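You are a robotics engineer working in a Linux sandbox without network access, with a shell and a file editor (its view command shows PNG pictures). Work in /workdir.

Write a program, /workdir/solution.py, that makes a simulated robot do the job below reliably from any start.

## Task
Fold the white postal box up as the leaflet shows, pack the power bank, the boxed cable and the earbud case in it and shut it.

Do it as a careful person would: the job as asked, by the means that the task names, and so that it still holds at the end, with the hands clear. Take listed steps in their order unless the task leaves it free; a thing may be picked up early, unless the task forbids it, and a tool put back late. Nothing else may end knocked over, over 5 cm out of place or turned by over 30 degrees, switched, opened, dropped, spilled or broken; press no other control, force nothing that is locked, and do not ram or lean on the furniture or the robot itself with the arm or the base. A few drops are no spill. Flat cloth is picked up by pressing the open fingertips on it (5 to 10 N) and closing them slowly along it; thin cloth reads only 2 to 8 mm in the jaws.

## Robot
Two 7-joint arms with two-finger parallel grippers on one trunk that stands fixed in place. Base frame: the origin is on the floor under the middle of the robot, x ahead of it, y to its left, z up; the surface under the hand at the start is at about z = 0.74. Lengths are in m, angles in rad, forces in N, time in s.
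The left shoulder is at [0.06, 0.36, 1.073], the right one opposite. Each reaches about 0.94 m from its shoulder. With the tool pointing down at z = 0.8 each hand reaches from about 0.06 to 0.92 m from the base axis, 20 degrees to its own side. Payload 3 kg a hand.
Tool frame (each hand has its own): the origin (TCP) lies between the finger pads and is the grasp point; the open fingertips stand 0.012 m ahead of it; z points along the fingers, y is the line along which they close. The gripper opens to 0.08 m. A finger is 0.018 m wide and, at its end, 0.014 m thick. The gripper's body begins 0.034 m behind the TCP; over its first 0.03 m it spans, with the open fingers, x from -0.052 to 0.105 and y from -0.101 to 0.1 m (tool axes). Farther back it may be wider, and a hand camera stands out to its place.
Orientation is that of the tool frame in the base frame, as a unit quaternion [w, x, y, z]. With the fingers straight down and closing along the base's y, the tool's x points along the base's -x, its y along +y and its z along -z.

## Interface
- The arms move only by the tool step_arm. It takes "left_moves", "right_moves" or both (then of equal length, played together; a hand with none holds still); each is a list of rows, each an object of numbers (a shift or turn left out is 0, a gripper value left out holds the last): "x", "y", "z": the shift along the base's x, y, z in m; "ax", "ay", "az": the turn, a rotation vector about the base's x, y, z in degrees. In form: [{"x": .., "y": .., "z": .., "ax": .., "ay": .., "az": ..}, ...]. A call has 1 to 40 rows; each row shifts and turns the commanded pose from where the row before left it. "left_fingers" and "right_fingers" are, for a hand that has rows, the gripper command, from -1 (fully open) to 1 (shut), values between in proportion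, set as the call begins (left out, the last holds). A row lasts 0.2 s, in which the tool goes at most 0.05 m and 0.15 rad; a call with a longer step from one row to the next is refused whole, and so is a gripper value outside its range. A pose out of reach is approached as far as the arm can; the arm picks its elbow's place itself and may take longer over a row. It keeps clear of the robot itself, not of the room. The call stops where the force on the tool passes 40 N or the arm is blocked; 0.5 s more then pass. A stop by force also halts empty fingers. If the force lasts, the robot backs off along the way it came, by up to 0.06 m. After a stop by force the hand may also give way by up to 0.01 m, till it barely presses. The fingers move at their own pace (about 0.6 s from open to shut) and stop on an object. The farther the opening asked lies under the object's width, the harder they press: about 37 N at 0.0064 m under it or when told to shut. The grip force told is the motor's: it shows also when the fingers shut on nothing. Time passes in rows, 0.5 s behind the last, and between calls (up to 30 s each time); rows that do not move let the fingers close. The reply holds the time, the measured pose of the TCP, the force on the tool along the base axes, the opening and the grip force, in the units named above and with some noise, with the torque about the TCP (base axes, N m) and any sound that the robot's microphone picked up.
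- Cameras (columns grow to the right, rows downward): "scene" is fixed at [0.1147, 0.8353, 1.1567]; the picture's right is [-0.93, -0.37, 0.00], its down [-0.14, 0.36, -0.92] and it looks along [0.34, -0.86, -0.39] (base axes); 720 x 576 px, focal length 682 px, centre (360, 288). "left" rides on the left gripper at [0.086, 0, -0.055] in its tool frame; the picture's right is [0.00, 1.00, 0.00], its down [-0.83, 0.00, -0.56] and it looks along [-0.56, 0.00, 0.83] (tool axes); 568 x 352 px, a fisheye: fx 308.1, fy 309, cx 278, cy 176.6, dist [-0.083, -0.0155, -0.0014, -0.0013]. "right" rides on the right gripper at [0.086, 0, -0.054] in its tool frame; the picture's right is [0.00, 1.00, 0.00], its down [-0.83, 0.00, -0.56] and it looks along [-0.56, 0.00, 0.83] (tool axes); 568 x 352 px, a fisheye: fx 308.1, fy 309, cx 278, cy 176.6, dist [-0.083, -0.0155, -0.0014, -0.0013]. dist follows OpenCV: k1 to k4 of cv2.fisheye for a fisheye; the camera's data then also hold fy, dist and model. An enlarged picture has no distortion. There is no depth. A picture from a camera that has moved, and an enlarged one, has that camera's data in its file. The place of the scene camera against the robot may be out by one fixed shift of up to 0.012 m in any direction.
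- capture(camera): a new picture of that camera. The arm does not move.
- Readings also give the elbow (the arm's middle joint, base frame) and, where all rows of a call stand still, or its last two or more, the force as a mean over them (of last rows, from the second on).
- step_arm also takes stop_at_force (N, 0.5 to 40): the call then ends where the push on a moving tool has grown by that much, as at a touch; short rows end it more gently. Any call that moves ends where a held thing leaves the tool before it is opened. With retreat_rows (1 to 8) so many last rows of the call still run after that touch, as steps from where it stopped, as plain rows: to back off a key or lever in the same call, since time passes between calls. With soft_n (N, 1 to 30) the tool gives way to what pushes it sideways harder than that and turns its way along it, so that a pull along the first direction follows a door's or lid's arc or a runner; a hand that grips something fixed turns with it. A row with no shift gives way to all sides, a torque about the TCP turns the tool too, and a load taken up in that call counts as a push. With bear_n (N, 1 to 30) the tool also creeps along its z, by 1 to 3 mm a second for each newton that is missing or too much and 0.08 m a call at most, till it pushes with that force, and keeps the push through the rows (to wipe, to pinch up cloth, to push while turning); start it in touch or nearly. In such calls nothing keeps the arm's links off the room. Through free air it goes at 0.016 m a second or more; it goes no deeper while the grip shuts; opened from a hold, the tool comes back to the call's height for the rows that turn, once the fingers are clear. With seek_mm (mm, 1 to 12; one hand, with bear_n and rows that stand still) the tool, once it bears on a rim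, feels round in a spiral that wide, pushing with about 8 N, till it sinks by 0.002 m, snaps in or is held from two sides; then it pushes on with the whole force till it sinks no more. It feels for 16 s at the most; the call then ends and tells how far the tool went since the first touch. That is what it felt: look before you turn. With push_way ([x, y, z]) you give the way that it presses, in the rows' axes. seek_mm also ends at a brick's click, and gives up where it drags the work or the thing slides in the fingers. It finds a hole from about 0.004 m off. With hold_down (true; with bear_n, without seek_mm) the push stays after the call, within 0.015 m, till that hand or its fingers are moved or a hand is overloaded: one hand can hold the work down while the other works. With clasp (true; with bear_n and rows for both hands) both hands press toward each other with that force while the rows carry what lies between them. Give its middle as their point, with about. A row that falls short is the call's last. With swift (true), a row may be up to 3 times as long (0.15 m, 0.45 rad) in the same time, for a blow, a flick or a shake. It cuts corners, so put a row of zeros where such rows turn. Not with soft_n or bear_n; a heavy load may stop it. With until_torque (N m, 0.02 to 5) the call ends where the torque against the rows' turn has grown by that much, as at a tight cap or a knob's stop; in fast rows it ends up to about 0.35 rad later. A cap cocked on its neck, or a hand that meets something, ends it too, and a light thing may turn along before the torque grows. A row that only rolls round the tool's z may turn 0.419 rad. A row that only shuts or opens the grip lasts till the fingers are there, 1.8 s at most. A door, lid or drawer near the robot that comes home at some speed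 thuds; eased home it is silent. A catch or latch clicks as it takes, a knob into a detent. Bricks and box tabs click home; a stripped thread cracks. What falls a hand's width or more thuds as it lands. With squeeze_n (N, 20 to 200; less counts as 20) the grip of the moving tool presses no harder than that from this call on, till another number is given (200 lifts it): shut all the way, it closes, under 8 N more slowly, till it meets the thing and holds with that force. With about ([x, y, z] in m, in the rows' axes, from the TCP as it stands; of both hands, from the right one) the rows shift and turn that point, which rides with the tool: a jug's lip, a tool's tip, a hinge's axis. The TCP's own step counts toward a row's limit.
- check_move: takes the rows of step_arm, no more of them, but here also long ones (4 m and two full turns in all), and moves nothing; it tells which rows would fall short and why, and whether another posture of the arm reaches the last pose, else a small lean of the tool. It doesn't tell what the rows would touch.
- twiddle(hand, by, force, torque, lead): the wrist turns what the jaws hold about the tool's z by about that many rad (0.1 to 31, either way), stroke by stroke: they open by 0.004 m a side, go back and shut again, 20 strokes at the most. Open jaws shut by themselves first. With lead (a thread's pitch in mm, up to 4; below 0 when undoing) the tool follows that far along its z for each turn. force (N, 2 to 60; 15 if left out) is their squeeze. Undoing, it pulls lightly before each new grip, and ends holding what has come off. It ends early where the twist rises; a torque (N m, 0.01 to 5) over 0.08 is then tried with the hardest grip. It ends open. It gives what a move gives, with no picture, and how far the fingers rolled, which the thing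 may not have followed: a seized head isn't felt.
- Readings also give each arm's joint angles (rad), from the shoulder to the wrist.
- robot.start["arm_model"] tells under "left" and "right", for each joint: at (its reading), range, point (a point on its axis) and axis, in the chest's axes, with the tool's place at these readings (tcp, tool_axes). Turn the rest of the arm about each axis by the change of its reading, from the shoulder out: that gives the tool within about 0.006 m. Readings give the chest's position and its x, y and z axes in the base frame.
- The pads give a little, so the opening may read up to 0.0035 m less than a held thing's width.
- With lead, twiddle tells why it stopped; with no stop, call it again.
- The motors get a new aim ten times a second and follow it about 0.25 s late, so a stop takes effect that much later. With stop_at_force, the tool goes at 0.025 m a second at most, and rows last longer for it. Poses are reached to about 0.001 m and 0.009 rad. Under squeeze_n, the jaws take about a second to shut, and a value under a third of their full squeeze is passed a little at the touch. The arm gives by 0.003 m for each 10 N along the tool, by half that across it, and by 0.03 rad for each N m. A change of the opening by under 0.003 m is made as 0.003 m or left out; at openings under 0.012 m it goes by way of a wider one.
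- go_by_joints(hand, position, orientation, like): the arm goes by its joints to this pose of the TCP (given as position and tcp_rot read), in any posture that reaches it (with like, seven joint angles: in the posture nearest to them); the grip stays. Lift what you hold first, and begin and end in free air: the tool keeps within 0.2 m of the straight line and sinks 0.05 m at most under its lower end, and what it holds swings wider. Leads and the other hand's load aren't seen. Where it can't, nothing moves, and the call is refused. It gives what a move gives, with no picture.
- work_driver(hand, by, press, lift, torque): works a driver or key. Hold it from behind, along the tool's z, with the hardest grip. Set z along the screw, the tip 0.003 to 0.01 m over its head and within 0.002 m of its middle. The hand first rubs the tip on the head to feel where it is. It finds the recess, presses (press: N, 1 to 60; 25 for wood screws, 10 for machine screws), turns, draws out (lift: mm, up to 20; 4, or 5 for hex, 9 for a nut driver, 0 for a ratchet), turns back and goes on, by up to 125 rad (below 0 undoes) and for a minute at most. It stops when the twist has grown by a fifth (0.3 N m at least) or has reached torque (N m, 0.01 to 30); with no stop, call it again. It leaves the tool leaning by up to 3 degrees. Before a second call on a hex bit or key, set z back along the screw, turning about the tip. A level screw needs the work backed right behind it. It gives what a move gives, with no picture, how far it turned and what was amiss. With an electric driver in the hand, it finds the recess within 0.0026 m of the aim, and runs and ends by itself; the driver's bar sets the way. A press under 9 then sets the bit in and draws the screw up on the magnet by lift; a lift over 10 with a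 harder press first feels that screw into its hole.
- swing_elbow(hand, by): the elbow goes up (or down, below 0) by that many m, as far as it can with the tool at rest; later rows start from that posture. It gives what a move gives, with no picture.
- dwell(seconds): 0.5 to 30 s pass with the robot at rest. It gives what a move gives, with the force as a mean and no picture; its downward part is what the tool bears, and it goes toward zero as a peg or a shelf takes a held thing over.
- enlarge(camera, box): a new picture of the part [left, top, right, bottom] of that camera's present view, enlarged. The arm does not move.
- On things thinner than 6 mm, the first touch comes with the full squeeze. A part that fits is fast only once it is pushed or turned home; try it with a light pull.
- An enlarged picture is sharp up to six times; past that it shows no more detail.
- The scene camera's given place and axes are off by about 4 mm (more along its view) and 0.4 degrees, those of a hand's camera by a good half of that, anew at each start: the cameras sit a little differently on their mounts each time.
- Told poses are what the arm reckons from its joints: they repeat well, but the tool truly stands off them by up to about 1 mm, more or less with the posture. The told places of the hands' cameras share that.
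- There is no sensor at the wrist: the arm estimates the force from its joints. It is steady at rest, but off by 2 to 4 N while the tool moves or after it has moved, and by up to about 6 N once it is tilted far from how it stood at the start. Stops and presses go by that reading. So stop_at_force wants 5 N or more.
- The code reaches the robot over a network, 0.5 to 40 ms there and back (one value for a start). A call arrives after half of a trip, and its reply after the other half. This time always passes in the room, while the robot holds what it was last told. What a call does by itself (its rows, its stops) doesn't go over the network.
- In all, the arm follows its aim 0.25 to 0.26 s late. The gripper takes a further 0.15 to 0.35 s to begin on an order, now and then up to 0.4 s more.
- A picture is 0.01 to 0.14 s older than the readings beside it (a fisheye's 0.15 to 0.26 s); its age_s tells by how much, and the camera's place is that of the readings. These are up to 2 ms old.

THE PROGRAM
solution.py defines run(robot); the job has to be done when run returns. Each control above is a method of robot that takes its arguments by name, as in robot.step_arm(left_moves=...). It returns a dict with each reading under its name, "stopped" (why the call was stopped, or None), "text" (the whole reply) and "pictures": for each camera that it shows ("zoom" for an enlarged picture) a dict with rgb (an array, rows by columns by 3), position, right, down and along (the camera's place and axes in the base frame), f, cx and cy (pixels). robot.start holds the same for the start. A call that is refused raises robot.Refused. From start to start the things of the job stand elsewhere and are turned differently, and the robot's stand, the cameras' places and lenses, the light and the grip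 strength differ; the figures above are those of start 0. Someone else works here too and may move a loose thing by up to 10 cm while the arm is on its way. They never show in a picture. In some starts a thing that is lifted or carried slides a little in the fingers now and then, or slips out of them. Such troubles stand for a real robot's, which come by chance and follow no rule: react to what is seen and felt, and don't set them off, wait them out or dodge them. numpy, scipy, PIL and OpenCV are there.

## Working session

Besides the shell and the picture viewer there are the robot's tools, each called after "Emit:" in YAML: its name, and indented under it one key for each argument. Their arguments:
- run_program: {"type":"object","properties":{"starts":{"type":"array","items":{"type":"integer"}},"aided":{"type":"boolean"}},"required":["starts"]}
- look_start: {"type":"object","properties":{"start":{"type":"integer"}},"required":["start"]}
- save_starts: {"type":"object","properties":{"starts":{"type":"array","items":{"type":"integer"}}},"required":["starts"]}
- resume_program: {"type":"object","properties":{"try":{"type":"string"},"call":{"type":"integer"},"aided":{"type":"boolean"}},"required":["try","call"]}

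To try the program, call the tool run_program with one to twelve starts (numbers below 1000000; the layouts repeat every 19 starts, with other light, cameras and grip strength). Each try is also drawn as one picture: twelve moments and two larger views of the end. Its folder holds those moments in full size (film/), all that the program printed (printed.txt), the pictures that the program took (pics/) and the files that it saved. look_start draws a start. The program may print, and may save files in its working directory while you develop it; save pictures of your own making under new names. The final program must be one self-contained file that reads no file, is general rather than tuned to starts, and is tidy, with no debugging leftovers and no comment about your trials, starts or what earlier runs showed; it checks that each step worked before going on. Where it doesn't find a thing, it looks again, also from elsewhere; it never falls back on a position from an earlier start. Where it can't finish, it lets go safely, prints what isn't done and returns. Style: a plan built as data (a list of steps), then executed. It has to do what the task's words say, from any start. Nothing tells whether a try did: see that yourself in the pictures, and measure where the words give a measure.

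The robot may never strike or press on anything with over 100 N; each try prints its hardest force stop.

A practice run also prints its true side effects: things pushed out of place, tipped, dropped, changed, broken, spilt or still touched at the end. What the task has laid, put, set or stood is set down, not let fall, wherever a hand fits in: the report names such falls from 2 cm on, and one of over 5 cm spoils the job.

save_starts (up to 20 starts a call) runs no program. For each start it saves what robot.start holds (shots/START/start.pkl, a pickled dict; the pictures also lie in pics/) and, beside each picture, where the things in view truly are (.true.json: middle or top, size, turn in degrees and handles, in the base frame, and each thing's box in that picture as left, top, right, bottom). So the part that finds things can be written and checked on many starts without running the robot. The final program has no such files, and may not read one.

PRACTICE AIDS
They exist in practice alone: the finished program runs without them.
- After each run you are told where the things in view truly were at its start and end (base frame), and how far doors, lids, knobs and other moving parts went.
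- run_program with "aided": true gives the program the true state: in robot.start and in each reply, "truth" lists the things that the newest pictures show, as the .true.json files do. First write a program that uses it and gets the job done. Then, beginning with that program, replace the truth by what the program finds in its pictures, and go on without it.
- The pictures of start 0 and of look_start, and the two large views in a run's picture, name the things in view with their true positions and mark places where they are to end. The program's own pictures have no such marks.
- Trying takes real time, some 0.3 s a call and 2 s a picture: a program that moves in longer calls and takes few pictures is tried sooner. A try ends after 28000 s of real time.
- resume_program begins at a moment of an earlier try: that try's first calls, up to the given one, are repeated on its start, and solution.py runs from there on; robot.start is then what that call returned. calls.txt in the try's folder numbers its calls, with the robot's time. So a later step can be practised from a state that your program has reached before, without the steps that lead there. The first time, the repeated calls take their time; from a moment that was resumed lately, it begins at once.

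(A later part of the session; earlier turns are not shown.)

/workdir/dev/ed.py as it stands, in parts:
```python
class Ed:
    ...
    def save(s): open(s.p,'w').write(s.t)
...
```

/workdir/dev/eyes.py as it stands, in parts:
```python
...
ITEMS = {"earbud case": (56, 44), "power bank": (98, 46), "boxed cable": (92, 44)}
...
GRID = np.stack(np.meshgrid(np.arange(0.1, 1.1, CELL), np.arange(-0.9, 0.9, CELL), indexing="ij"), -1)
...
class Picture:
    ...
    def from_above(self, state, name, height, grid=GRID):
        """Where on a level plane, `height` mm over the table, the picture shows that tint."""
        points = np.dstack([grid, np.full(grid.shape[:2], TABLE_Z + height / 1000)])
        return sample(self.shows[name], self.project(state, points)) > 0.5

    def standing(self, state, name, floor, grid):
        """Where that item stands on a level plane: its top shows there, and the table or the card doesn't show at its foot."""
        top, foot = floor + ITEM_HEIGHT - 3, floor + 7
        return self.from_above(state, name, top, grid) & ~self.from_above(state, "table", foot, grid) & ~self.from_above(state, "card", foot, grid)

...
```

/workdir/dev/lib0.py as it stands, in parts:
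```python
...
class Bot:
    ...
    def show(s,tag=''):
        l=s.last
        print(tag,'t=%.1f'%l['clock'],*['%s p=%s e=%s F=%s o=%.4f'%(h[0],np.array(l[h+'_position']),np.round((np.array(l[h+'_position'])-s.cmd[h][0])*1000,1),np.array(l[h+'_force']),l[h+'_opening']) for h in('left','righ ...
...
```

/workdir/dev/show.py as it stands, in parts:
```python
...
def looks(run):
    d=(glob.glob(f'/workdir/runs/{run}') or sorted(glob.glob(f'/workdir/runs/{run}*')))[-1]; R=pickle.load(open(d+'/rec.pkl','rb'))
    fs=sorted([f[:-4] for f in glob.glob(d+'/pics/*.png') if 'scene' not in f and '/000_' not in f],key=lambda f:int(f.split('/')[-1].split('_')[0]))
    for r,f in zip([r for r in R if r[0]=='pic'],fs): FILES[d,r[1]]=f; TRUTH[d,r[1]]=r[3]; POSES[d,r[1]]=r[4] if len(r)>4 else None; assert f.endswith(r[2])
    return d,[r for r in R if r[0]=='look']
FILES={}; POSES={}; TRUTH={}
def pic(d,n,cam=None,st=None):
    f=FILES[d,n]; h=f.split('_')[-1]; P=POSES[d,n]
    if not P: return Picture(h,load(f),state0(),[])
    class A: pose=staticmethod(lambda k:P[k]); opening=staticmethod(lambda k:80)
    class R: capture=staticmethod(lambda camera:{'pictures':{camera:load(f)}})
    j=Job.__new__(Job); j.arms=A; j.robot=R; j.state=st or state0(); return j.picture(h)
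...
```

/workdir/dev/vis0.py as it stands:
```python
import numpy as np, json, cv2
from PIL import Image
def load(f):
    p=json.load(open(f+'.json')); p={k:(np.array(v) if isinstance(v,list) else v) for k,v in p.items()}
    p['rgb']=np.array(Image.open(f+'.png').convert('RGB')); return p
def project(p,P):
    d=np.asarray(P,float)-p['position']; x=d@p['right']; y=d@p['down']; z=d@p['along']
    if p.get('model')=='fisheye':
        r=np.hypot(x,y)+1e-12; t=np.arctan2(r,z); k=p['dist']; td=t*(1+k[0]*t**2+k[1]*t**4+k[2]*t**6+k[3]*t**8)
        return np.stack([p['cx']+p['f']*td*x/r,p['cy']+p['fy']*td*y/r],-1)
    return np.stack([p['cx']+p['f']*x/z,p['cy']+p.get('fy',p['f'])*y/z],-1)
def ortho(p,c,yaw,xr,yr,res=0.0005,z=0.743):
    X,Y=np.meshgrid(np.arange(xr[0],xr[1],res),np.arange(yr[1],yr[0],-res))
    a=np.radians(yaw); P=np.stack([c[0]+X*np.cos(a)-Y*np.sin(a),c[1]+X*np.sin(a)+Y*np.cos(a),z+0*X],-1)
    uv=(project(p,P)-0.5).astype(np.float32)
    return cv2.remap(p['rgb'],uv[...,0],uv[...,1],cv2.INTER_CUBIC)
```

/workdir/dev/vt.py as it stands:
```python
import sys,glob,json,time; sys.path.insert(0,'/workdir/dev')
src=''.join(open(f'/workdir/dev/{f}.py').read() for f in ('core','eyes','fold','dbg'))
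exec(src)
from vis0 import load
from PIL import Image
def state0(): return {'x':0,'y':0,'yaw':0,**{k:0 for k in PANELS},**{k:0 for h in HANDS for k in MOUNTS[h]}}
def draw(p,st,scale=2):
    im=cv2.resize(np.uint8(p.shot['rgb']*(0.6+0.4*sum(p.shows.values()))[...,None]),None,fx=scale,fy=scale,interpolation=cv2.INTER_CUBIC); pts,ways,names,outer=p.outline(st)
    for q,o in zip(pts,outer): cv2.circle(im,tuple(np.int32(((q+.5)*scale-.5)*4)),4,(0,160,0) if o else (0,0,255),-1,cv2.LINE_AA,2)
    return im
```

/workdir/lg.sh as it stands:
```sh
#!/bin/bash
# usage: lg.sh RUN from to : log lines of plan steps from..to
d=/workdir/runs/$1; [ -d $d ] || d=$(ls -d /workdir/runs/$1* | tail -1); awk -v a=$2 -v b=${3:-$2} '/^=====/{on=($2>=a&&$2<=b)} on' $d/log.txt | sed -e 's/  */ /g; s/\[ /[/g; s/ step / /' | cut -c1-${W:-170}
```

Emit:
run_program:
  starts: [1,2,3,5,7,9]
  aided: true

```text
start 1: the program ran to its end; ended at 1162 s after 696 calls; force stops 0; side effects: none; picture: runs/114_start1/film.png
truly, at the start (base frame, m): white postal box middle [0.493, 0.02, 0.741], turned -6.0 degrees; power bank middle [0.368, 0.373, 0.75], turned -45.0 degrees; white postal box inside top [0.493, 0.021, 0.743], turned -6.0 degrees; boxed cable middle [0.436, -0.239, 0.75], turned -109.0 degrees; earbud case middle [0.62, -0.185, 0.75], turned 48.0 degrees; white postal box lid middle [0.514, 0.212, 0.741], turned to 0.0 degrees (shut 90.0, open 0.0); white postal box lid flap middle [0.524, 0.301, 0.741], turned to 0.0 degrees (shut 90.0, open 0.0); white postal box right lid wing middle [0.628, 0.202, 0.741], turned to 0.0 degrees (shut 90.0, open 0.0); white postal box back wall middle [0.504, 0.118, 0.741], turned to -0.0 degrees (shut 90.0, open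 0.0); white postal box left lid wing middle [0.401, 0.227, 0.741], turned to 0.0 degrees (shut 90.0, open 0.0); white postal box right back ear middle [0.627, 0.104, 0.741], turned to 0.0 degrees (shut 90.0, open 0.0); white postal box left back ear middle [0.381, 0.131, 0.741], turned to 0.0 degrees (shut 90.0, open 0.0); white postal box inner wall middle [0.476, -0.13, 0.741], turned to 0.0 degrees (shut 90.0, open 0.0); white postal box wall top middle [0.479, -0.105, 0.741], turned to -0.0 degrees (shut 90.0, open 0.0); box leaflet middle [0.815, 0.132, 0.873], turned -88.0 degrees; white postal box front wall middle [0.482, -0.079, 0.741], turned to -0.0 degrees (shut 90.0, open 0.0)
truly, at the end (base frame, m): white postal box middle [0.502, -0.043, 0.741], turned 0.0 degrees; power bank middle [0.454, -0.04, 0.753], turned -90.0 degrees; white postal box inside top [0.502, -0.042, 0.743], turned 0.0 degrees; boxed cable middle [0.552, -0.039, 0.753], turned -91.0 degrees; earbud case middle [0.502, -0.068, 0.753], turned 90.0 degrees; white postal box wall top middle [0.502, -0.117, 0.787], turned to 80.3 degrees (shut 90.0, open 0.0); white postal box front wall middle [0.502, -0.12, 0.764], turned to 89.4 degrees (shut 90.0, open 0.0); white postal box inner wall middle [0.502, -0.113, 0.766], turned to 98.7 degrees (shut 90.0, open 0.0); white postal box lid flap middle [0.502, -0.109, 0.768], turned to 86.6 degrees (shut 90.0, open 0.0); white postal box lid middle [0.502, -0.036, 0.786], turned to 92.9 degrees (shut 90.0, open 0.0); white postal box left lid wing middle [0.406, -0.039, 0.769], turned to 93.5 degrees (shut 90.0, open 0.0); white postal box right lid wing middle [0.599, -0.04, 0.769], turned to 92.4 degrees (shut 90.0, open 0.0); white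 postal box left side middle [0.401, -0.043, 0.764], turned to 90.2 degrees (shut 90.0, open 0.0); white postal box right side middle [0.604, -0.044, 0.764], turned to 89.7 degrees (shut 90.0, open 0.0); white postal box back wall middle [0.503, 0.034, 0.764], turned to 87.2 degrees (shut 90.0, open 0.0); white postal box left back ear middle [0.427, 0.03, 0.764], turned to 89.4 degrees (shut 90.0, open 0.0)
truly, parts that move: white postal box lid turns from 90 (shut) to 0 (open) degrees: 0 at the start, -0.3 to 92.9 on the way, 92.9 at the end; white postal box lid flap turns from 90 (shut) to 0 (open) degrees: 0 at the start, 0 to 132.9 on the way, 86.6 at the end; white postal box right lid wing turns from 90 (shut) to 0 (open) degrees: 0 at the start, 0 to 155.3 on the way, 92.4 at the end; white postal box back wall turns from 90 (shut) to 0 (open) degrees: -0 at the start, -1.1 to 90.6 on the way, 87.2 at the end; white postal box left lid wing turns from 90 (shut) to 0 (open) degrees: 0 at the start, 0 to 157 on the way, 93.5 at the end; white postal box right back ear turns from 90 (shut) to 0 (open) degrees: 0 at the start, -55.5 to 154.3 on the way, 89.4 at the end; white postal box left back ear turns from 90 (shut) to 0 (open) degrees: 0 at the start, -57.6 to 153.2 on the way, 89.4 at the end; white postal box inner wall turns from 90 (shut) to 0 (open) degrees: 0 at the start, 0 to 110.2 on the way, 98.7 at the end
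[12] the tabs haven't clicked home
[12] heard click, click
[24] the lid flap is lifted by only 0 mm
[28] the arm stopped: stopped in row 13 (right hand): the held thing left the tool; the commanded pose is now the m
fside=31/25 nside=34/29 fside=91/92 nside=91/92 ffear=90/? nfear=90/? iwall=17/12 fwall=39/37 iwall=11/13 fwall=92/90 iwall=173/107 fbear=92/90 nbear=86/90 fwing=24/25 fwing=92/93 nwing=17/17 nwing=93/94 lflap=0/0 lflap=33/33 lflap=66/66 bwall=85/87 lid=105/93
[29] END call 696 t=1162

start 2: the program ran to its end; ended at 1663 s after 1086 calls; force stops 1, the hardest at 43 N; side effects: none; picture: runs/114_start2/film.png
truly, at the start (base frame, m): white postal box middle [0.521, -0.053, 0.741], turned 4.0 degrees; power bank middle [0.603, 0.345, 0.75], turned 82.0 degrees; white postal box inside top [0.521, -0.051, 0.743], turned 4.0 degrees; boxed cable middle [0.55, -0.329, 0.75], turned 144.0 degrees; earbud case middle [0.416, -0.316, 0.75], turned 2.0 degrees; white postal box right lid wing middle [0.62, 0.152, 0.741], turned to 0.0 degrees (shut 90.0, open 0.0); white postal box lid middle [0.507, 0.14, 0.741], turned to 0.0 degrees (shut 90.0, open 0.0); white postal box lid flap middle [0.5, 0.229, 0.741], turned to 0.0 degrees (shut 90.0, open 0.0); box leaflet middle [0.806, 0.161, 0.873], turned -96.0 degrees; white postal box back wall middle [0.514, 0.046, 0.741], turned to -0.0 degrees (shut 90.0, open 0.0); white postal box right back ear middle [0.637, 0.055, 0.741], turned to 0.0 degrees (shut 90.0, open 0.0); white postal box left lid wing middle [0.393, 0.134, 0.741], turned to 0.0 degrees (shut 90.0, open 0.0); white postal box inner wall middle [0.533, -0.203, 0.741], turned to 0.0 degrees (shut 90.0, open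 0.0); white postal box left front ear middle [0.406, -0.163, 0.741], turned to -0.0 degrees (shut 90.0, open 0.0); white postal box wall top middle [0.531, -0.177, 0.741], turned to -0.0 degrees (shut 90.0, open 0.0); white postal box left back ear middle [0.39, 0.036, 0.741], turned to 0.0 degrees (shut 90.0, open 0.0)
truly, at the end (base frame, m): white postal box middle [0.494, -0.052, 0.741], turned -3.0 degrees; power bank middle [0.446, -0.048, 0.753], turned 87.0 degrees; white postal box inside top [0.495, -0.051, 0.743], turned -3.0 degrees; boxed cable middle [0.546, -0.052, 0.753], turned 88.0 degrees; earbud case middle [0.494, -0.078, 0.753], turned 87.0 degrees; white postal box wall top middle [0.491, -0.126, 0.787], turned to 80.5 degrees (shut 90.0, open 0.0); white postal box front wall middle [0.491, -0.129, 0.764], turned to 89.4 degrees (shut 90.0, open 0.0); white postal box inner wall middle [0.491, -0.122, 0.766], turned to 98.5 degrees (shut 90.0, open 0.0); white postal box lid flap middle [0.492, -0.118, 0.767], turned to 86.3 degrees (shut 90.0, open 0.0); white postal box lid middle [0.495, -0.045, 0.786], turned to 93.3 degrees (shut 90.0, open 0.0); white postal box right lid wing middle [0.591, -0.052, 0.769], turned to 91.1 degrees (shut 90.0, open 0.0); white postal box right side middle [0.596, -0.057, 0.764], turned to 90.4 degrees (shut 90.0, open 0.0); white postal box left lid wing middle [0.399, -0.044, 0.769], turned to 93.0 degrees (shut 90.0, open 0.0); white postal box left side middle [0.394, -0.048, 0.764], turned to 91.2 degrees (shut 90.0, open 0.0); white postal box back wall middle [0.498, 0.025, 0.764], turned to 87.2 degrees (shut 90.0, open 0.0); white postal box right back ear middle [0.574, 0.018, 0.764], turned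 to 89.4 degrees (shut 90.0, open 0.0)
truly, parts that move: white postal box right lid wing turns from 90 (shut) to 0 (open) degrees: 0 at the start, 0 to 153.2 on the way, 91.1 at the end; white postal box lid turns from 90 (shut) to 0 (open) degrees: 0 at the start, -0.3 to 93.3 on the way, 93.3 at the end; white postal box lid flap turns from 90 (shut) to 0 (open) degrees: 0 at the start, 0 to 131.8 on the way, 86.3 at the end; white postal box back wall turns from 90 (shut) to 0 (open) degrees: -0 at the start, -0.8 to 90.6 on the way, 87.2 at the end; white postal box right back ear turns from 90 (shut) to 0 (open) degrees: 0 at the start, -60.6 to 156.7 on the way, 89.4 at the end; white postal box left lid wing turns from 90 (shut) to 0 (open) degrees: 0 at the start, 0 to 156.5 on the way, 93 at the end; white postal box inner wall turns from 90 (shut) to 0 (open) degrees: 0 at the start, 0 to 109 on the way, 98.5 at the end; white postal box left front ear turns from 90 (shut) to 0 (open) degrees: -0 at the start, -59.6 to 150.4 on the way, 89.6 at the end
[1] the boxed cable isn't where it was expected
[3] the far side is lifted by only 2 mm
[4] the near side is lifted by only 0 mm
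[12] the tabs haven't clicked home
[12] look x4 551 [3.7 0.2 0.9] fwall=55/52 wtop=0/55 iwall=128/59 nbear=-38/-33
[12] look x2 559 [ 1.7 -6.1  0. ] wtop=0/55 iwall=128/59
[12] the arm stopped: stopped in row 5 (right hand): the force on the tool passed its limit at 43 N (the readings a
[12] look x2 599 [ 1.8 -3.9 -0.1] wtop=0/53 iwall=111/59
[12] heard click, click
[21] the near wing is lifted by only 1 mm
[24] the lid flap is lifted by only -0 mm
[24] the lid flap is lifted by only -0 mm
fside=3/3 fside=36/30 nside=0/1 nside=40/36 fside=92/92 nside=92/92 ffear=90/? nfear=86/? iwall=24/16 fwall=35/33 iwall=16/16 fwall=54/52 iwall=111/59 fbear=92/92 nbear=92/? fwing=23/24 fwing=91/91 nwing=1/2 nwing=12/16 nwing=93/93 lflap=-0/0 lflap=-0/1 lflap=13/14 lflap=65/66 bwall=84/87 lid=103/93
[29] END call 1086 t=1663

start 3: the program ran to its end; ended at 504 s after 379 calls; force stops 1, the hardest at 40 N; side effects: none; picture: runs/114_start3/film.png
truly, at the start (base frame, m): white postal box middle [0.712, 0.056, 0.741], turned 6.0 degrees; power bank middle [0.613, 0.446, 0.75], turned -58.0 degrees; white postal box inside top [0.712, 0.058, 0.743], turned 6.0 degrees; boxed cable middle [0.597, -0.212, 0.75], turned -9.0 degrees; earbud case middle [0.697, -0.446, 0.75], turned 52.0 degrees; white postal box left front ear middle [0.6, -0.059, 0.741], turned to -0.0 degrees (shut 90.0, open 0.0); white postal box left lid wing middle [0.578, 0.239, 0.741], turned to 0.0 degrees (shut 90.0, open 0.0); white postal box inner wall middle [0.728, -0.094, 0.741], turned to 0.0 degrees (shut 90.0, open 0.0); white postal box left back ear middle [0.578, 0.141, 0.741], turned to 0.0 degrees (shut 90.0, open 0.0); white postal box wall top middle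 [0.725, -0.069, 0.741], turned to -0.0 degrees (shut 90.0, open 0.0); white postal box front wall middle [0.723, -0.043, 0.741], turned to -0.0 degrees (shut 90.0, open 0.0); white postal box lid middle [0.691, 0.248, 0.741], turned to 0.0 degrees (shut 90.0, open 0.0); white postal box left side middle [0.589, 0.043, 0.741], turned to 0.0 degrees (shut 90.0, open 0.0); white postal box lid flap middle [0.682, 0.337, 0.741], turned to 0.0 degrees (shut 90.0, open 0.0); white postal box back wall middle [0.701, 0.155, 0.741], turned to -0.0 degrees (shut 90.0, open 0.0); white postal box right front ear middle [0.846, -0.032, 0.741], turned to -0.0 degrees (shut 90.0, open 0.0)
truly, at the end (base frame, m): white postal box middle [0.668, -0.052, 0.742], turned 6.0 degrees; power bank middle [0.613, 0.446, 0.75], turned -58.0 degrees; white postal box inside top [0.668, -0.05, 0.743], turned 6.0 degrees; boxed cable middle [0.587, -0.257, 0.75], turned -6.0 degrees; earbud case middle [0.697, -0.446, 0.75], turned 52.0 degrees; white postal box left lid wing middle [0.535, 0.132, 0.742], turned to 0.1 degrees (shut 90.0, open 0.0); white postal box left back ear middle [0.535, 0.034, 0.743], turned to 0.0 degrees (shut 90.0, open 0.0); white postal box left side middle [0.545, -0.064, 0.743], turned to 4.2 degrees (shut 90.0, open 0.0); white postal box inner wall middle [0.684, -0.201, 0.742], turned to -0.0 degrees (shut 90.0, open 0.0); white postal box lid middle [0.648, 0.141, 0.742], turned to -0.0 degrees (shut 90.0, open 0.0); white postal box wall top middle [0.681, -0.176, 0.742], turned to 0.0 degrees (shut 90.0, open 0.0); white postal box back wall middle [0.658, 0.047, 0.742], turned to 0.0 degrees (shut 90.0, open 0.0); white postal box front wall middle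 [0.678, -0.15, 0.742], turned to 0.0 degrees (shut 90.0, open 0.0); white postal box lid flap middle [0.639, 0.23, 0.742], turned to 0.0 degrees (shut 90.0, open 0.0); white postal box left front ear middle [0.555, -0.166, 0.743], turned to 0.0 degrees (shut 90.0, open 0.0); white postal box right front ear middle [0.8, -0.14, 0.751], turned to 0.0 degrees (shut 90.0, open 0.0)
truly, parts that move: white postal box left front ear turns from 90 (shut) to 0 (open) degrees: -0 at the start, -0 to -0 on the way, 0 at the end; white postal box left lid wing turns from 90 (shut) to 0 (open) degrees: 0 at the start, 0 to 0.1 on the way, 0.1 at the end; white postal box inner wall turns from 90 (shut) to 0 (open) degrees: 0 at the start, 0 to 0 on the way, -0 at the end; white postal box left back ear turns from 90 (shut) to 0 (open) degrees: 0 at the start, 0 to 0 on the way, 0 at the end; white postal box wall top turns from 90 (shut) to 0 (open) degrees: -0 at the start, -0 to -0 on the way, 0 at the end; white postal box front wall turns from 90 (shut) to 0 (open) degrees: -0 at the start, -0 to 0.2 on the way, 0 at the end; white postal box lid turns from 90 (shut) to 0 (open) degrees: 0 at the start, -0.1 to 0 on the way, -0 at the end; white postal box left side turns from 90 (shut) to 0 (open) degrees: 0 at the start, 0 to 4.2 on the way, 4.2 at the end
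[0] not found: boxed cable
[0] not found: boxed cable
[1] the boxed cable isn't where it was expected
[1] the boxed cable isn't where it was expected
[4] the arm stopped: stopped in row 6 (left hand): the force on the tool passed its limit at 40 N (the readings ar
[4] the near side is lifted by only 1 mm
[4] the boxed cable isn't where it was expected
[4] the boxed cable isn't where it was expected
[4] the boxed cable isn't where it was expected
fside=33/26 nside=1/? nside=1/4
[4] NOT DONE

start 5: the program ran to its end; ended at 1216 s after 742 calls; force stops 3, the hardest at 40 N; side effects: none; picture: runs/114_start5/film.png
truly, at the start (base frame, m): white postal box middle [0.451, 0.046, 0.741], turned 2.0 degrees; power bank middle [0.5, 0.49, 0.75], turned 94.0 degrees; white postal box inside top [0.451, 0.047, 0.743], turned 2.0 degrees; boxed cable middle [0.575, -0.237, 0.75], turned 54.0 degrees; earbud case middle [0.457, -0.36, 0.75], turned -166.0 degrees; white postal box right lid wing middle [0.558, 0.246, 0.741], turned to 0.0 degrees (shut 90.0, open 0.0); box leaflet middle [0.844, 0.251, 0.873], turned -95.0 degrees; white postal box inner wall middle [0.457, -0.105, 0.741], turned to 0.0 degrees (shut 90.0, open 0.0); white postal box right back ear middle [0.572, 0.149, 0.741], turned to 0.0 degrees (shut 90.0, open 0.0); white postal box wall top middle [0.456, -0.079, 0.741], turned to -0.0 degrees (shut 90.0, open 0.0); white postal box right front ear middle [0.579, -0.052, 0.741], turned to -0.0 degrees (shut 90.0, open 0.0); white postal box front wall middle [0.455, -0.054, 0.741], turned to -0.0 degrees (shut 90.0, open 0.0); white postal box lid middle [0.444, 0.239, 0.741], turned to 0.0 degrees (shut 90.0,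 open 0.0); white postal box lid flap middle [0.441, 0.328, 0.741], turned to 0.0 degrees (shut 90.0, open 0.0); white postal box back wall middle [0.448, 0.145, 0.741], turned to -0.0 degrees (shut 90.0, open 0.0); white postal box right side middle [0.575, 0.05, 0.741], turned to 0.0 degrees (shut 90.0, open 0.0)
truly, at the end (base frame, m): white postal box middle [0.504, -0.059, 0.741], turned 2.0 degrees; power bank middle [0.454, -0.061, 0.753], turned 93.0 degrees; white postal box inside top [0.504, -0.057, 0.743], turned 2.0 degrees; boxed cable middle [0.552, -0.052, 0.753], turned 92.0 degrees; earbud case middle [0.505, -0.084, 0.753], turned -89.0 degrees; white postal box wall top middle [0.506, -0.133, 0.787], turned to 81.2 degrees (shut 90.0, open 0.0); white postal box lid flap middle [0.506, -0.124, 0.769], turned to 87.0 degrees (shut 90.0, open 0.0); white postal box front wall middle [0.506, -0.136, 0.764], turned to 89.4 degrees (shut 90.0, open 0.0); white postal box inner wall middle [0.506, -0.129, 0.765], turned to 97.8 degrees (shut 90.0, open 0.0); white postal box lid middle [0.503, -0.052, 0.787], turned to 92.5 degrees (shut 90.0, open 0.0); white postal box left lid wing middle [0.407, -0.058, 0.77], turned to 90.9 degrees (shut 90.0, open 0.0); white postal box left side middle [0.402, -0.063, 0.764], turned to 89.6 degrees (shut 90.0, open 0.0); white postal box right lid wing middle [0.599, -0.052, 0.77], turned to 94.0 degrees (shut 90.0, open 0.0); white postal box right side middle [0.605, -0.056, 0.764], turned to 90.1 degrees (shut 90.0, open 0.0); white postal box back wall middle [0.501, 0.019, 0.764], turned to 87.2 degrees (shut 90.0, open 0.0); white postal box left back ear middle [0.425, 0.012, 0.764], turned to 89.4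 degrees (shut 90.0, open 0.0)
truly, parts that move: white postal box right lid wing turns from 90 (shut) to 0 (open) degrees: 0 at the start, 0 to 157.6 on the way, 94 at the end; white postal box inner wall turns from 90 (shut) to 0 (open) degrees: 0 at the start, -0.4 to 109.5 on the way, 97.8 at the end; white postal box right back ear turns from 90 (shut) to 0 (open) degrees: 0 at the start, -58.8 to 153.3 on the way, 89.5 at the end; white postal box wall top turns from 90 (shut) to 0 (open) degrees: -0 at the start, -0.3 to 97.7 on the way, 81.2 at the end; white postal box right front ear turns from 90 (shut) to 0 (open) degrees: -0 at the start, -58.9 to 152.9 on the way, 89.6 at the end; white postal box front wall turns from 90 (shut) to 0 (open) degrees: -0 at the start, -0.1 to 91.6 on the way, 89.4 at the end; white postal box lid turns from 90 (shut) to 0 (open) degrees: 0 at the start, -0.3 to 92.5 on the way, 92.5 at the end; white postal box lid flap turns from 90 (shut) to 0 (open) degrees: 0 at the start, 0 to 130.7 on the way, 87 at the end
[2] the arm stopped: stopped in row 4 (left hand): the force on the tool passed its limit at 40 N (the readings ar
[4] the arm stopped: stopped in row 3 (left hand): the force on the tool passed its limit at 40 N (the readings ar
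[4] the arm stopped: stopped in row 2 (left hand): the force on the tool passed its limit at 40 N (the readings ar
[12] heard click, click
[13] the far back ear stands at only -16 degrees
[13] look x4 420 [2.4 0.7 1. ] 
[13] the far back ear stands at only -15 degrees
[13] look x4 460 [2.2 0.3 0.9] 
fside=13/25 nside=-3/0 nside=-2/? nside=17/20 fside=93/92 nside=95/93 ffear=90/? nfear=92/? iwall=13/12 fwall=35/37 iwall=17/14 fbear=-16/90 fbear=-15/91 fbear=96/92 nbear=86/92 fwing=26/26 fwing=92/94 nwing=17/17 nwing=90/91 lflap=22/23 lflap=65/65 bwall=87/87 lid=92/92
[29] END call 742 t=1216

start 7: the program ran to its end; ended at 1005 s after 587 calls; force stops 0; side effects: none; picture: runs/114_start7/film.png
truly, at the start (base frame, m): white postal box middle [0.511, 0.1, 0.741], turned 178.0 degrees; power bank middle [0.564, 0.424, 0.75], turned -126.0 degrees; white postal box inside top [0.511, 0.098, 0.743], turned 178.0 degrees; boxed cable middle [0.449, -0.3, 0.75], turned -57.0 degrees; earbud case middle [0.679, -0.266, 0.75], turned -43.0 degrees; white postal box lid flap middle [0.501, -0.183, 0.741], turned to 0.0 degrees (shut 90.0, open 0.0); white postal box left lid wing middle [0.618, -0.101, 0.741], turned to 0.0 degrees (shut 90.0, open 0.0); white postal box inner wall middle [0.516, 0.25, 0.741], turned to 0.0 degrees (shut 90.0, open 0.0); white postal box lid middle [0.504, -0.094, 0.741], turned to 0.0 degrees (shut 90.0, open 0.0); white postal box wall top middle [0.516, 0.225, 0.741], turned to -0.0 degrees (shut 90.0, open 0.0); white postal box front wall middle [0.515, 0.199, 0.741], turned to -0.0 degrees (shut 90.0, open 0.0); white postal box left front ear middle [0.639, 0.197, 0.741], turned to -0.0 degrees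 (shut 90.0, open 0.0); white postal box right front ear middle [0.391, 0.206, 0.741], turned to -0.0 degrees (shut 90.0, open 0.0); white postal box right lid wing middle [0.39, -0.092, 0.741], turned to 0.0 degrees (shut 90.0, open 0.0); white postal box left back ear middle [0.631, -0.003, 0.741], turned to 0.0 degrees (shut 90.0, open 0.0); white postal box back wall middle [0.507, 0.0, 0.741], turned to -0.0 degrees (shut 90.0, open 0.0)
truly, at the end (base frame, m): white postal box middle [0.5, 0.072, 0.741], turned 178.0 degrees; white postal box wall top middle [0.502, 0.145, 0.787], turned to 81.0 degrees (shut 90.0, open 0.0); white postal box lid flap middle [0.502, 0.137, 0.768], turned to 86.7 degrees (shut 90.0, open 0.0); white postal box front wall middle [0.502, 0.149, 0.764], turned to 89.4 degrees (shut 90.0, open 0.0); white postal box inner wall middle [0.502, 0.141, 0.765], turned to 98.0 degrees (shut 90.0, open 0.0); white postal box lid middle [0.5, 0.065, 0.786], turned to 92.8 degrees (shut 90.0, open 0.0); white postal box right lid wing middle [0.404, 0.071, 0.769], turned to 93.4 degrees (shut 90.0, open 0.0); white postal box right side middle [0.398, 0.075, 0.764], turned to 89.9 degrees (shut 90.0, open 0.0); white postal box left side middle [0.601, 0.068, 0.764], turned to 90.3 degrees (shut 90.0, open 0.0); white postal box back wall middle [0.497, -0.006, 0.764], turned to 87.2 degrees (shut 90.0, open 0.0); box leaflet middle [0.854, 0.015, 0.873], turned -93.0 degrees
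truly, parts that move: white postal box lid flap turns from 90 (shut) to 0 (open) degrees: 0 at the start, 0 to 130.8 on the way, 86.7 at the end; white postal box left lid wing turns from 90 (shut) to 0 (open) degrees: 0 at the start, 0 to 156.3 on the way, 93.1 at the end; white postal box inner wall turns from 90 (shut) to 0 (open) degrees: 0 at the start, -0.1 to 109.8 on the way, 98 at the end; white postal box lid turns from 90 (shut) to 0 (open) degrees: 0 at the start, -0.3 to 92.8 on the way, 92.8 at the end; white postal box wall top turns from 90 (shut) to 0 (open) degrees: -0 at the start, -0 to 98.4 on the way, 81 at the end; white postal box front wall turns from 90 (shut) to 0 (open) degrees: -0 at the start, -0.1 to 91.6 on the way, 89.4 at the end; white postal box left front ear turns from 90 (shut) to 0 (open) degrees: -0 at the start, -56.4 to 157.3 on the way, 89.6 at the end; white postal box right front ear turns from 90 (shut) to 0 (open) degrees: -0 at the start, -64.2 to 154.7 on the way, 89.6 at the end
[12] heard click, click
[16] look 305 [ 1.   4.1 -0.1] 
[24] the lid flap is lifted by only -0 mm
[28] look 524 [ 0.8 -5.5 -0.3] 
[29] look 551 [ 0.8 -5.3 -0.2] 
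fside=26/24 nside=33/29 fside=91/92 nside=93/93 ffear=89/? nfear=87/? iwall=17/10 fwall=29/39 iwall=38/11 fbear=88/90 nbear=90/89 fwing=25/25 fwing=92/93 nwing=16/16 nwing=93/94 lflap=-0/0 lflap=22/22 lflap=65/66 bwall=80/87 lid=99/93
[29] END call 587 t=1005

start 9: the program ran to its end; ended at 273 s after 205 calls; force stops 0; side effects: none; picture: runs/114_start9/film.png
truly, at the start (base frame, m): white postal box middle [0.372, 0.027, 0.741], turned -6.0 degrees; power bank middle [0.45, 0.487, 0.75], turned 154.0 degrees; white postal box inside top [0.372, 0.029, 0.743], turned -6.0 degrees; boxed cable middle [0.369, -0.252, 0.75], turned 57.0 degrees; earbud case middle [0.249, -0.221, 0.75], turned -21.0 degrees; box leaflet middle [0.663, 0.137, 0.873], turned -91.0 degrees; white postal box right lid wing middle [0.507, 0.21, 0.741], turned to 0.0 degrees (shut 90.0, open 0.0); white postal box right back ear middle [0.506, 0.112, 0.741], turned to 0.0 degrees (shut 90.0, open 0.0); white postal box lid flap middle [0.404, 0.308, 0.741], turned to 0.0 degrees (shut 90.0, open 0.0); white postal box lid middle [0.394, 0.219, 0.741], turned to 0.0 degrees (shut 90.0, open 0.0); white postal box back wall middle [0.383, 0.126, 0.741], turned to -0.0 degrees (shut 90.0, open 0.0); white postal box right front ear middle [0.484, -0.088, 0.741], turned to -0.0 degrees (shut 90.0, open 0.0); white postal box right side middle [0.495, 0.013, 0.741], turned to 0.0 degrees (shut 90.0, open 0.0); white postal box left lid wing middle [0.28, 0.235, 0.741], turned to 0.0 degrees (shut 90.0, open 0.0); white postal box inner wall middle [0.355, -0.122, 0.741], turned to 0.0 degrees (shut 90.0, open 0.0); white postal box wall top middle [0.358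, -0.097, 0.741], turned to -0.0 degrees (shut 90.0, open 0.0)
truly, at the end (base frame, m): white postal box middle [0.366, 0.062, 0.742], turned 1.0 degrees; power bank middle [0.45, 0.487, 0.75], turned 154.0 degrees; white postal box inside top [0.366, 0.064, 0.743], turned 1.0 degrees; boxed cable middle [0.39, -0.322, 0.75], turned 0.0 degrees; white postal box inner wall middle [0.369, -0.089, 0.742], turned to -0.0 degrees (shut 90.0, open 0.0); white postal box lid flap middle [0.36, 0.345, 0.742], turned to 0.0 degrees (shut 90.0, open 0.0); white postal box wall top middle [0.368, -0.063, 0.742], turned to -0.0 degrees (shut 90.0, open 0.0); white postal box right lid wing middle [0.476, 0.26, 0.742], turned to 0.0 degrees (shut 90.0, open 0.0); white postal box front wall middle [0.368, -0.037, 0.742], turned to 0.0 degrees (shut 90.0, open 0.0); white postal box right front ear middle [0.49, -0.038, 0.751], turned to 0.0 degrees (shut 90.0, open 0.0); white postal box lid middle [0.362, 0.255, 0.742], turned to -0.0 degrees (shut 90.0, open 0.0); white postal box left front ear middle [0.244, -0.042, 0.742], turned to 0.0 degrees (shut 90.0, open 0.0); white postal box right back ear middle [0.486, 0.163, 0.751], turned to 0.0 degrees (shut 90.0, open 0.0); white postal box left lid wing middle [0.248, 0.256, 0.742], turned to 0.1 degrees (shut 90.0, open 0.0); white postal box back wall middle [0.364, 0.161, 0.742], turned to 0.0 degrees (shut 90.0, open 0.0); white postal box right side middle [0.488, 0.064, 0.751], turned to 23.7 degrees (shut 90.0, open 0.0)
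truly, parts that move: white postal box right lid wing turns from 90 (shut) to 0 (open) degrees: 0 at the start, 0 to 0 on the way, 0 at the end; white postal box right back ear turns from 90 (shut) to 0 (open) degrees: 0 at the start, 0 to 0 on the way, 0 at the end; white postal box lid flap turns from 90 (shut) to 0 (open) degrees: 0 at the start, 0 to 0 on the way, 0 at the end; white postal box lid turns from 90 (shut) to 0 (open) degrees: 0 at the start, 0 to 0 on the way, -0 at the end; white postal box back wall turns from 90 (shut) to 0 (open) degrees: -0 at the start, -0 to -0 on the way, 0 at the end; white postal box right front ear turns from 90 (shut) to 0 (open) degrees: -0 at the start, -0 to -0 on the way, 0 at the end; white postal box right side turns from 90 (shut) to 0 (open) degrees: 0 at the start, 0 to 54.8 on the way, 23.7 at the end; white postal box left lid wing turns from 90 (shut) to 0 (open) degrees: 0 at the start, 0 to 0.1 on the way, 0.1 at the end
[4] the arm stopped: row 7 (row 7: joint 5, 6 at its end (1 is at the shoulder); short by 0.001 m and 0.122 rad)
[4] the arm stopped: row 1 (row 1: joint 5, 6 at its end (1 is at the shoulder); short by 0.019 m and 0.0 rad)
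[4] the arm stopped: row 1 (row 1: joint 5, 6 at its end (1 is at the shoulder); short by 0.02 m and 0.0 rad)
[4] the arm stopped: row 1 (row 1: joint 5, 6 at its end (1 is at the shoulder); short by 0.011 m and 0.0 rad)
[4] the arm stopped: row 1 (row 1: joint 5, 6 at its end (1 is at the shoulder); short by 0.012 m and 0.017 rad)
fside=17/24
[4] NOT DONE
```

```bash
cd /workdir; ls runs/114_start3/pics | head -40 | tr '\n' ' '; W=170 ./lg.sh 114_start3 0 1 | grep -v "^[0-9]* t" | head -50; cat dev/show.py | head -30
```

```text
000_left.json 000_left.png 000_right.json 000_right.png 000_scene.json 000_scene.png 003_left.json 003_left.png 004_right.json 004_right.png 006_left.json 006_left.png 007_right.json 007_right.png 012_left.json 012_left.png 013_right.json 013_right.png 015_scene.json 015_scene.png 024_left.json 024_left.png 025_right.json 025_right.png 027_left.json 027_left.png 028_right.json 028_right.png 033_left.json 033_left.png 034_right.json 034_right.png 035_scene.json 035_scene.png 044_left.json 044_left.png 045_right.json 045_right.png 047_left.json 047_left.png ===== 0 find the things call 0
 LOOK (12, 'right') [0.3 0.2 -0.1] | x 0.7123 y 0.0561 yaw 6.04
 AGREE [313.5 21473. 40.2]
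 ITEM earbud case [-2. 1.5] 4 doubt 4.6
 ITEM earbud case [-1.7 2.1] 1 doubt 2.2
 ITEM earbud case [-4.4 2.8] 9 doubt 4.6
 ITEM earbud case [-276. 977.9] 33 doubt 10.1
 ITEM earbud case [4.9 16.8] -74 doubt 8.3
 ITEM earbud case [-289.5 718.9] 40 doubt 21.5
 ITEM power bank [1.3 -0.7] -0 doubt 4.1
 ITEM power bank [1.7 -3.3] -0 doubt 7.6
 ITEM power bank [0.5 -0.6] -2 doubt 10.2
 PRINT not found: boxed cable
 LOOK (29, 'right') [0.5 0.2 -0.1] | x 0.7125 y 0.0561 yaw 6.05
 AGREE [312.1 20137. 39.5]
 ITEM earbud case [-2. 3.2] -1 doubt 4.0
 ITEM earbud case [-1. 1.4] 1 doubt 2.2
 ITEM earbud case [-0.3 1.8] 2 doubt 4.0
 ITEM earbud case [2.3 9.8] -72 doubt 10.5
 ITEM earbud case [6.7 16.6] -75 doubt 8.6
 ITEM power bank [1.9 -0.4] -1 doubt 3.9
 ITEM power bank [0.3 -4.6] 1 doubt 7.3
 ITEM power bank [-2.5 -3.1] 6 doubt 3.9
 ITEM power bank [1.2 -4.1] -2 doubt 9.3
 PRINT not found: boxed cable
 LOOK (46, 'right') [0.5 0.3 -0. ] | x 0.7125 y 0.0562 yaw 6.06
 AGREE [306.5 18774.7 38.7]
 ITEM earbud case [-3.9 5.7] 1 doubt 4.5
 ITEM earbud case [-0.6 1.3] 1 doubt 2.1
 ITEM earbud case [-1.4 5.6] -87 doubt 8.1
 ITEM earbud case [-2. 0.7] 1 doubt 2.9
 ITEM earbud case [5.3 18.8] -74 doubt 14.8
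 ITEM earbud case [-237. 680.8] 35 doubt 18.4
 ITEM power bank [1.8 -0.7] -1 doubt 3.4
 ITEM power bank [0.5 -3.3] 1 doubt 7.6
 ITEM power bank [0.4 -0.3] -0 doubt 3.8
 ITEM power bank [-0.2 -4.3] 1 doubt 9.2
 ITEM boxed cable [-153.3 226.6] -81 doubt 18.1
===== 1 make room for the work on the front call 47
 PRINT the boxed cable isn't where it was expected
 ITEM earbud case [-4.1 3.7] -0 doubt 3.8
 ITEM earbud case [-0.5 1.3] 0 doubt 2.5
 ITEM earbud case [-0. 1.8] 5 doubt 8.6
 ITEM power bank [1.8 -0.2] -1 doubt 3.0
 ITEM power bank [-2.1 -2.7] 1 doubt 8.5
 ITEM power bank [-0.2 -1.1] -3 doubt 8.2
 LOOK (67, 'right') [0.3 -0. 0. ] | x 0.7123 y 0.0560 yaw 6.01
 AGREE [318.4 17480.8 37. ]
 LOOK (76, 'right') [0.6 0.3 -0. ] | x 0.7126 y 0.0563 yaw 6.06
 AGREE [335.8 55567.5 168. ]
exec(open('/workdir/dev/vt.py').read())
import pickle
def looks(run):
    d=(glob.glob(f'/workdir/runs/{run}') or sorted(glob.glob(f'/workdir/runs/{run}*')))[-1]; R=pickle.load(open(d+'/rec.pkl','rb'))
    fs=sorted([f[:-4] for f in glob.glob(d+'/pics/*.png') if 'scene' not in f and '/000_' not in f],key=lambda f:int(f.split('/')[-1].split('_')[0]))
    for r,f in zip([r for r in R if r[0]=='pic'],fs): FILES[d,r[1]]=f; TRUTH[d,r[1]]=r[3]; POSES[d,r[1]]=r[4] if len(r)>4 else None; assert f.endswith(r[2])
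    return d,[r for r in R if r[0]=='look']
FILES={}; POSES={}; TRUTH={}
def pic(d,n,cam=None,st=None):
    f=FILES[d,n]; h=f.split('_')[-1]; P=POSES[d,n]
    if not P: return Picture(h,load(f),state0(),[])
    class A: pose=staticmethod(lambda k:P[k]); opening=staticmethod(lambda k:80)
    class R: capture=staticmethod(lambda camera:{'pictures':{camera:load(f)}})
    j=Job.__new__(Job); j.arms=A; j.robot=R; j.state=st or state0(); return j.picture(h)
if __name__=='__main__':
    d,L=looks(sys.argv[1]); ims=[]; mode=sys.argv[2]; sc=1.4
    for _,n,cam,moved,before,est,tr in L:
        if str(n) in sys.argv[3:]:
            p=pic(d,n,cam); im=draw(p,est if mode=='e' else {**est,**tr},sc) if mode!='r' else cv2.resize(p.shot['rgb'],None,fx=sc,fy=sc,interpolation=cv2.INTER_CUBIC)
            cv2.putText(im,str(n),(5,20),0,0.7,(255,255,0),2); ims.append(im)
    if len(ims)%2: ims.append(ims[0]*0)
    Image.fromarray(np.vstack([np.hstack(ims[i:i+2]) for i in range(0,len(ims),2)])).save('/workdir/pics/t.png')
```

```bash
cd /workdir && cat dev/vt.py | head -40; cat > dev/mont.py <<'P'
import sys,glob,numpy as np
from PIL import Image
d=sorted(glob.glob(f'/workdir/runs/{sys.argv[1]}*'))[-1]
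ims=[]
for n in sys.argv[2:]:
    f=glob.glob(f'{d}/pics/{int(n):03d}_*.png')[0]; im=Image.open(f).convert('RGB'); ims.append(np.array(im.resize((568,352))))
while len(ims)%2: ims.append(ims[0]*0)
Image.fromarray(np.vstack([np.hstack(ims[i:i+2]) for i in range(0,len(ims),2)])).save('/workdir/pics/t.png')
P
python3 dev/mont.py 114_start3 4 7 13 3
```

```text
import sys,glob,json,time; sys.path.insert(0,'/workdir/dev')
src=''.join(open(f'/workdir/dev/{f}.py').read() for f in ('core','eyes','fold','dbg'))
exec(src)
from vis0 import load
from PIL import Image
def state0(): return {'x':0,'y':0,'yaw':0,**{k:0 for k in PANELS},**{k:0 for h in HANDS for k in MOUNTS[h]}}
def draw(p,st,scale=2):
    im=cv2.resize(np.uint8(p.shot['rgb']*(0.6+0.4*sum(p.shows.values()))[...,None]),None,fx=scale,fy=scale,interpolation=cv2.INTER_CUBIC); pts,ways,names,outer=p.outline(st)
    for q,o in zip(pts,outer): cv2.circle(im,tuple(np.int32(((q+.5)*scale-.5)*4)),4,(0,160,0) if o else (0,0,255),-1,cv2.LINE_AA,2)
    return im
```

View /workdir/pics/t.png

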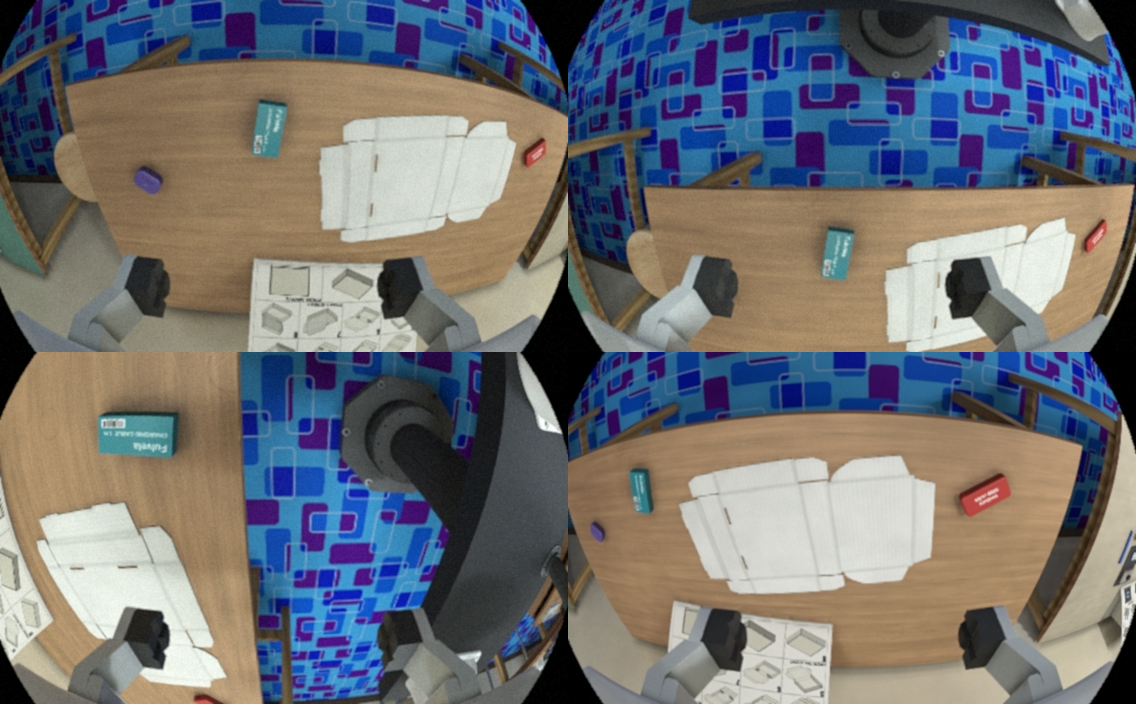

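```bash
cd /workdir && cat > dev/masks.py <<'P'
import sys; sys.argv=[sys.argv[0]]+sys.argv[1:]
exec(open('/workdir/dev/show.py').read().split("if __name__")[0])
d,L=looks(sys.argv[1]); S=pickle.load(open(d+'/st1.pkl','rb')); st=S['state']
ns=sorted(n for dd,n in FILES if dd==d)[:6]
P=[pic(d,n,st=st) for n in ns]
im=np.zeros((*GRID.shape[:2],3),np.uint8); im[S['within']]=(60,60,60); im[S['table']]=(120,100,60)
bare=np.any([p.from_above(st,'table',0) for p in P[:4]],0); im[bare]+=np.uint8((50,30,0))
for name,c in zip(ITEMS,((200,0,255),(255,0,0),(0,255,255))):
    im[P[int(sys.argv[2])].standing(st,name,0,GRID)]=c
Image.fromarray(cv2.resize(im[::-1,::-1],None,fx=1.5,fy=1.5)).save('/workdir/pics/t.png')
P
python3 dev/masks.py 114_start3 1
```

```text
(no output)
```

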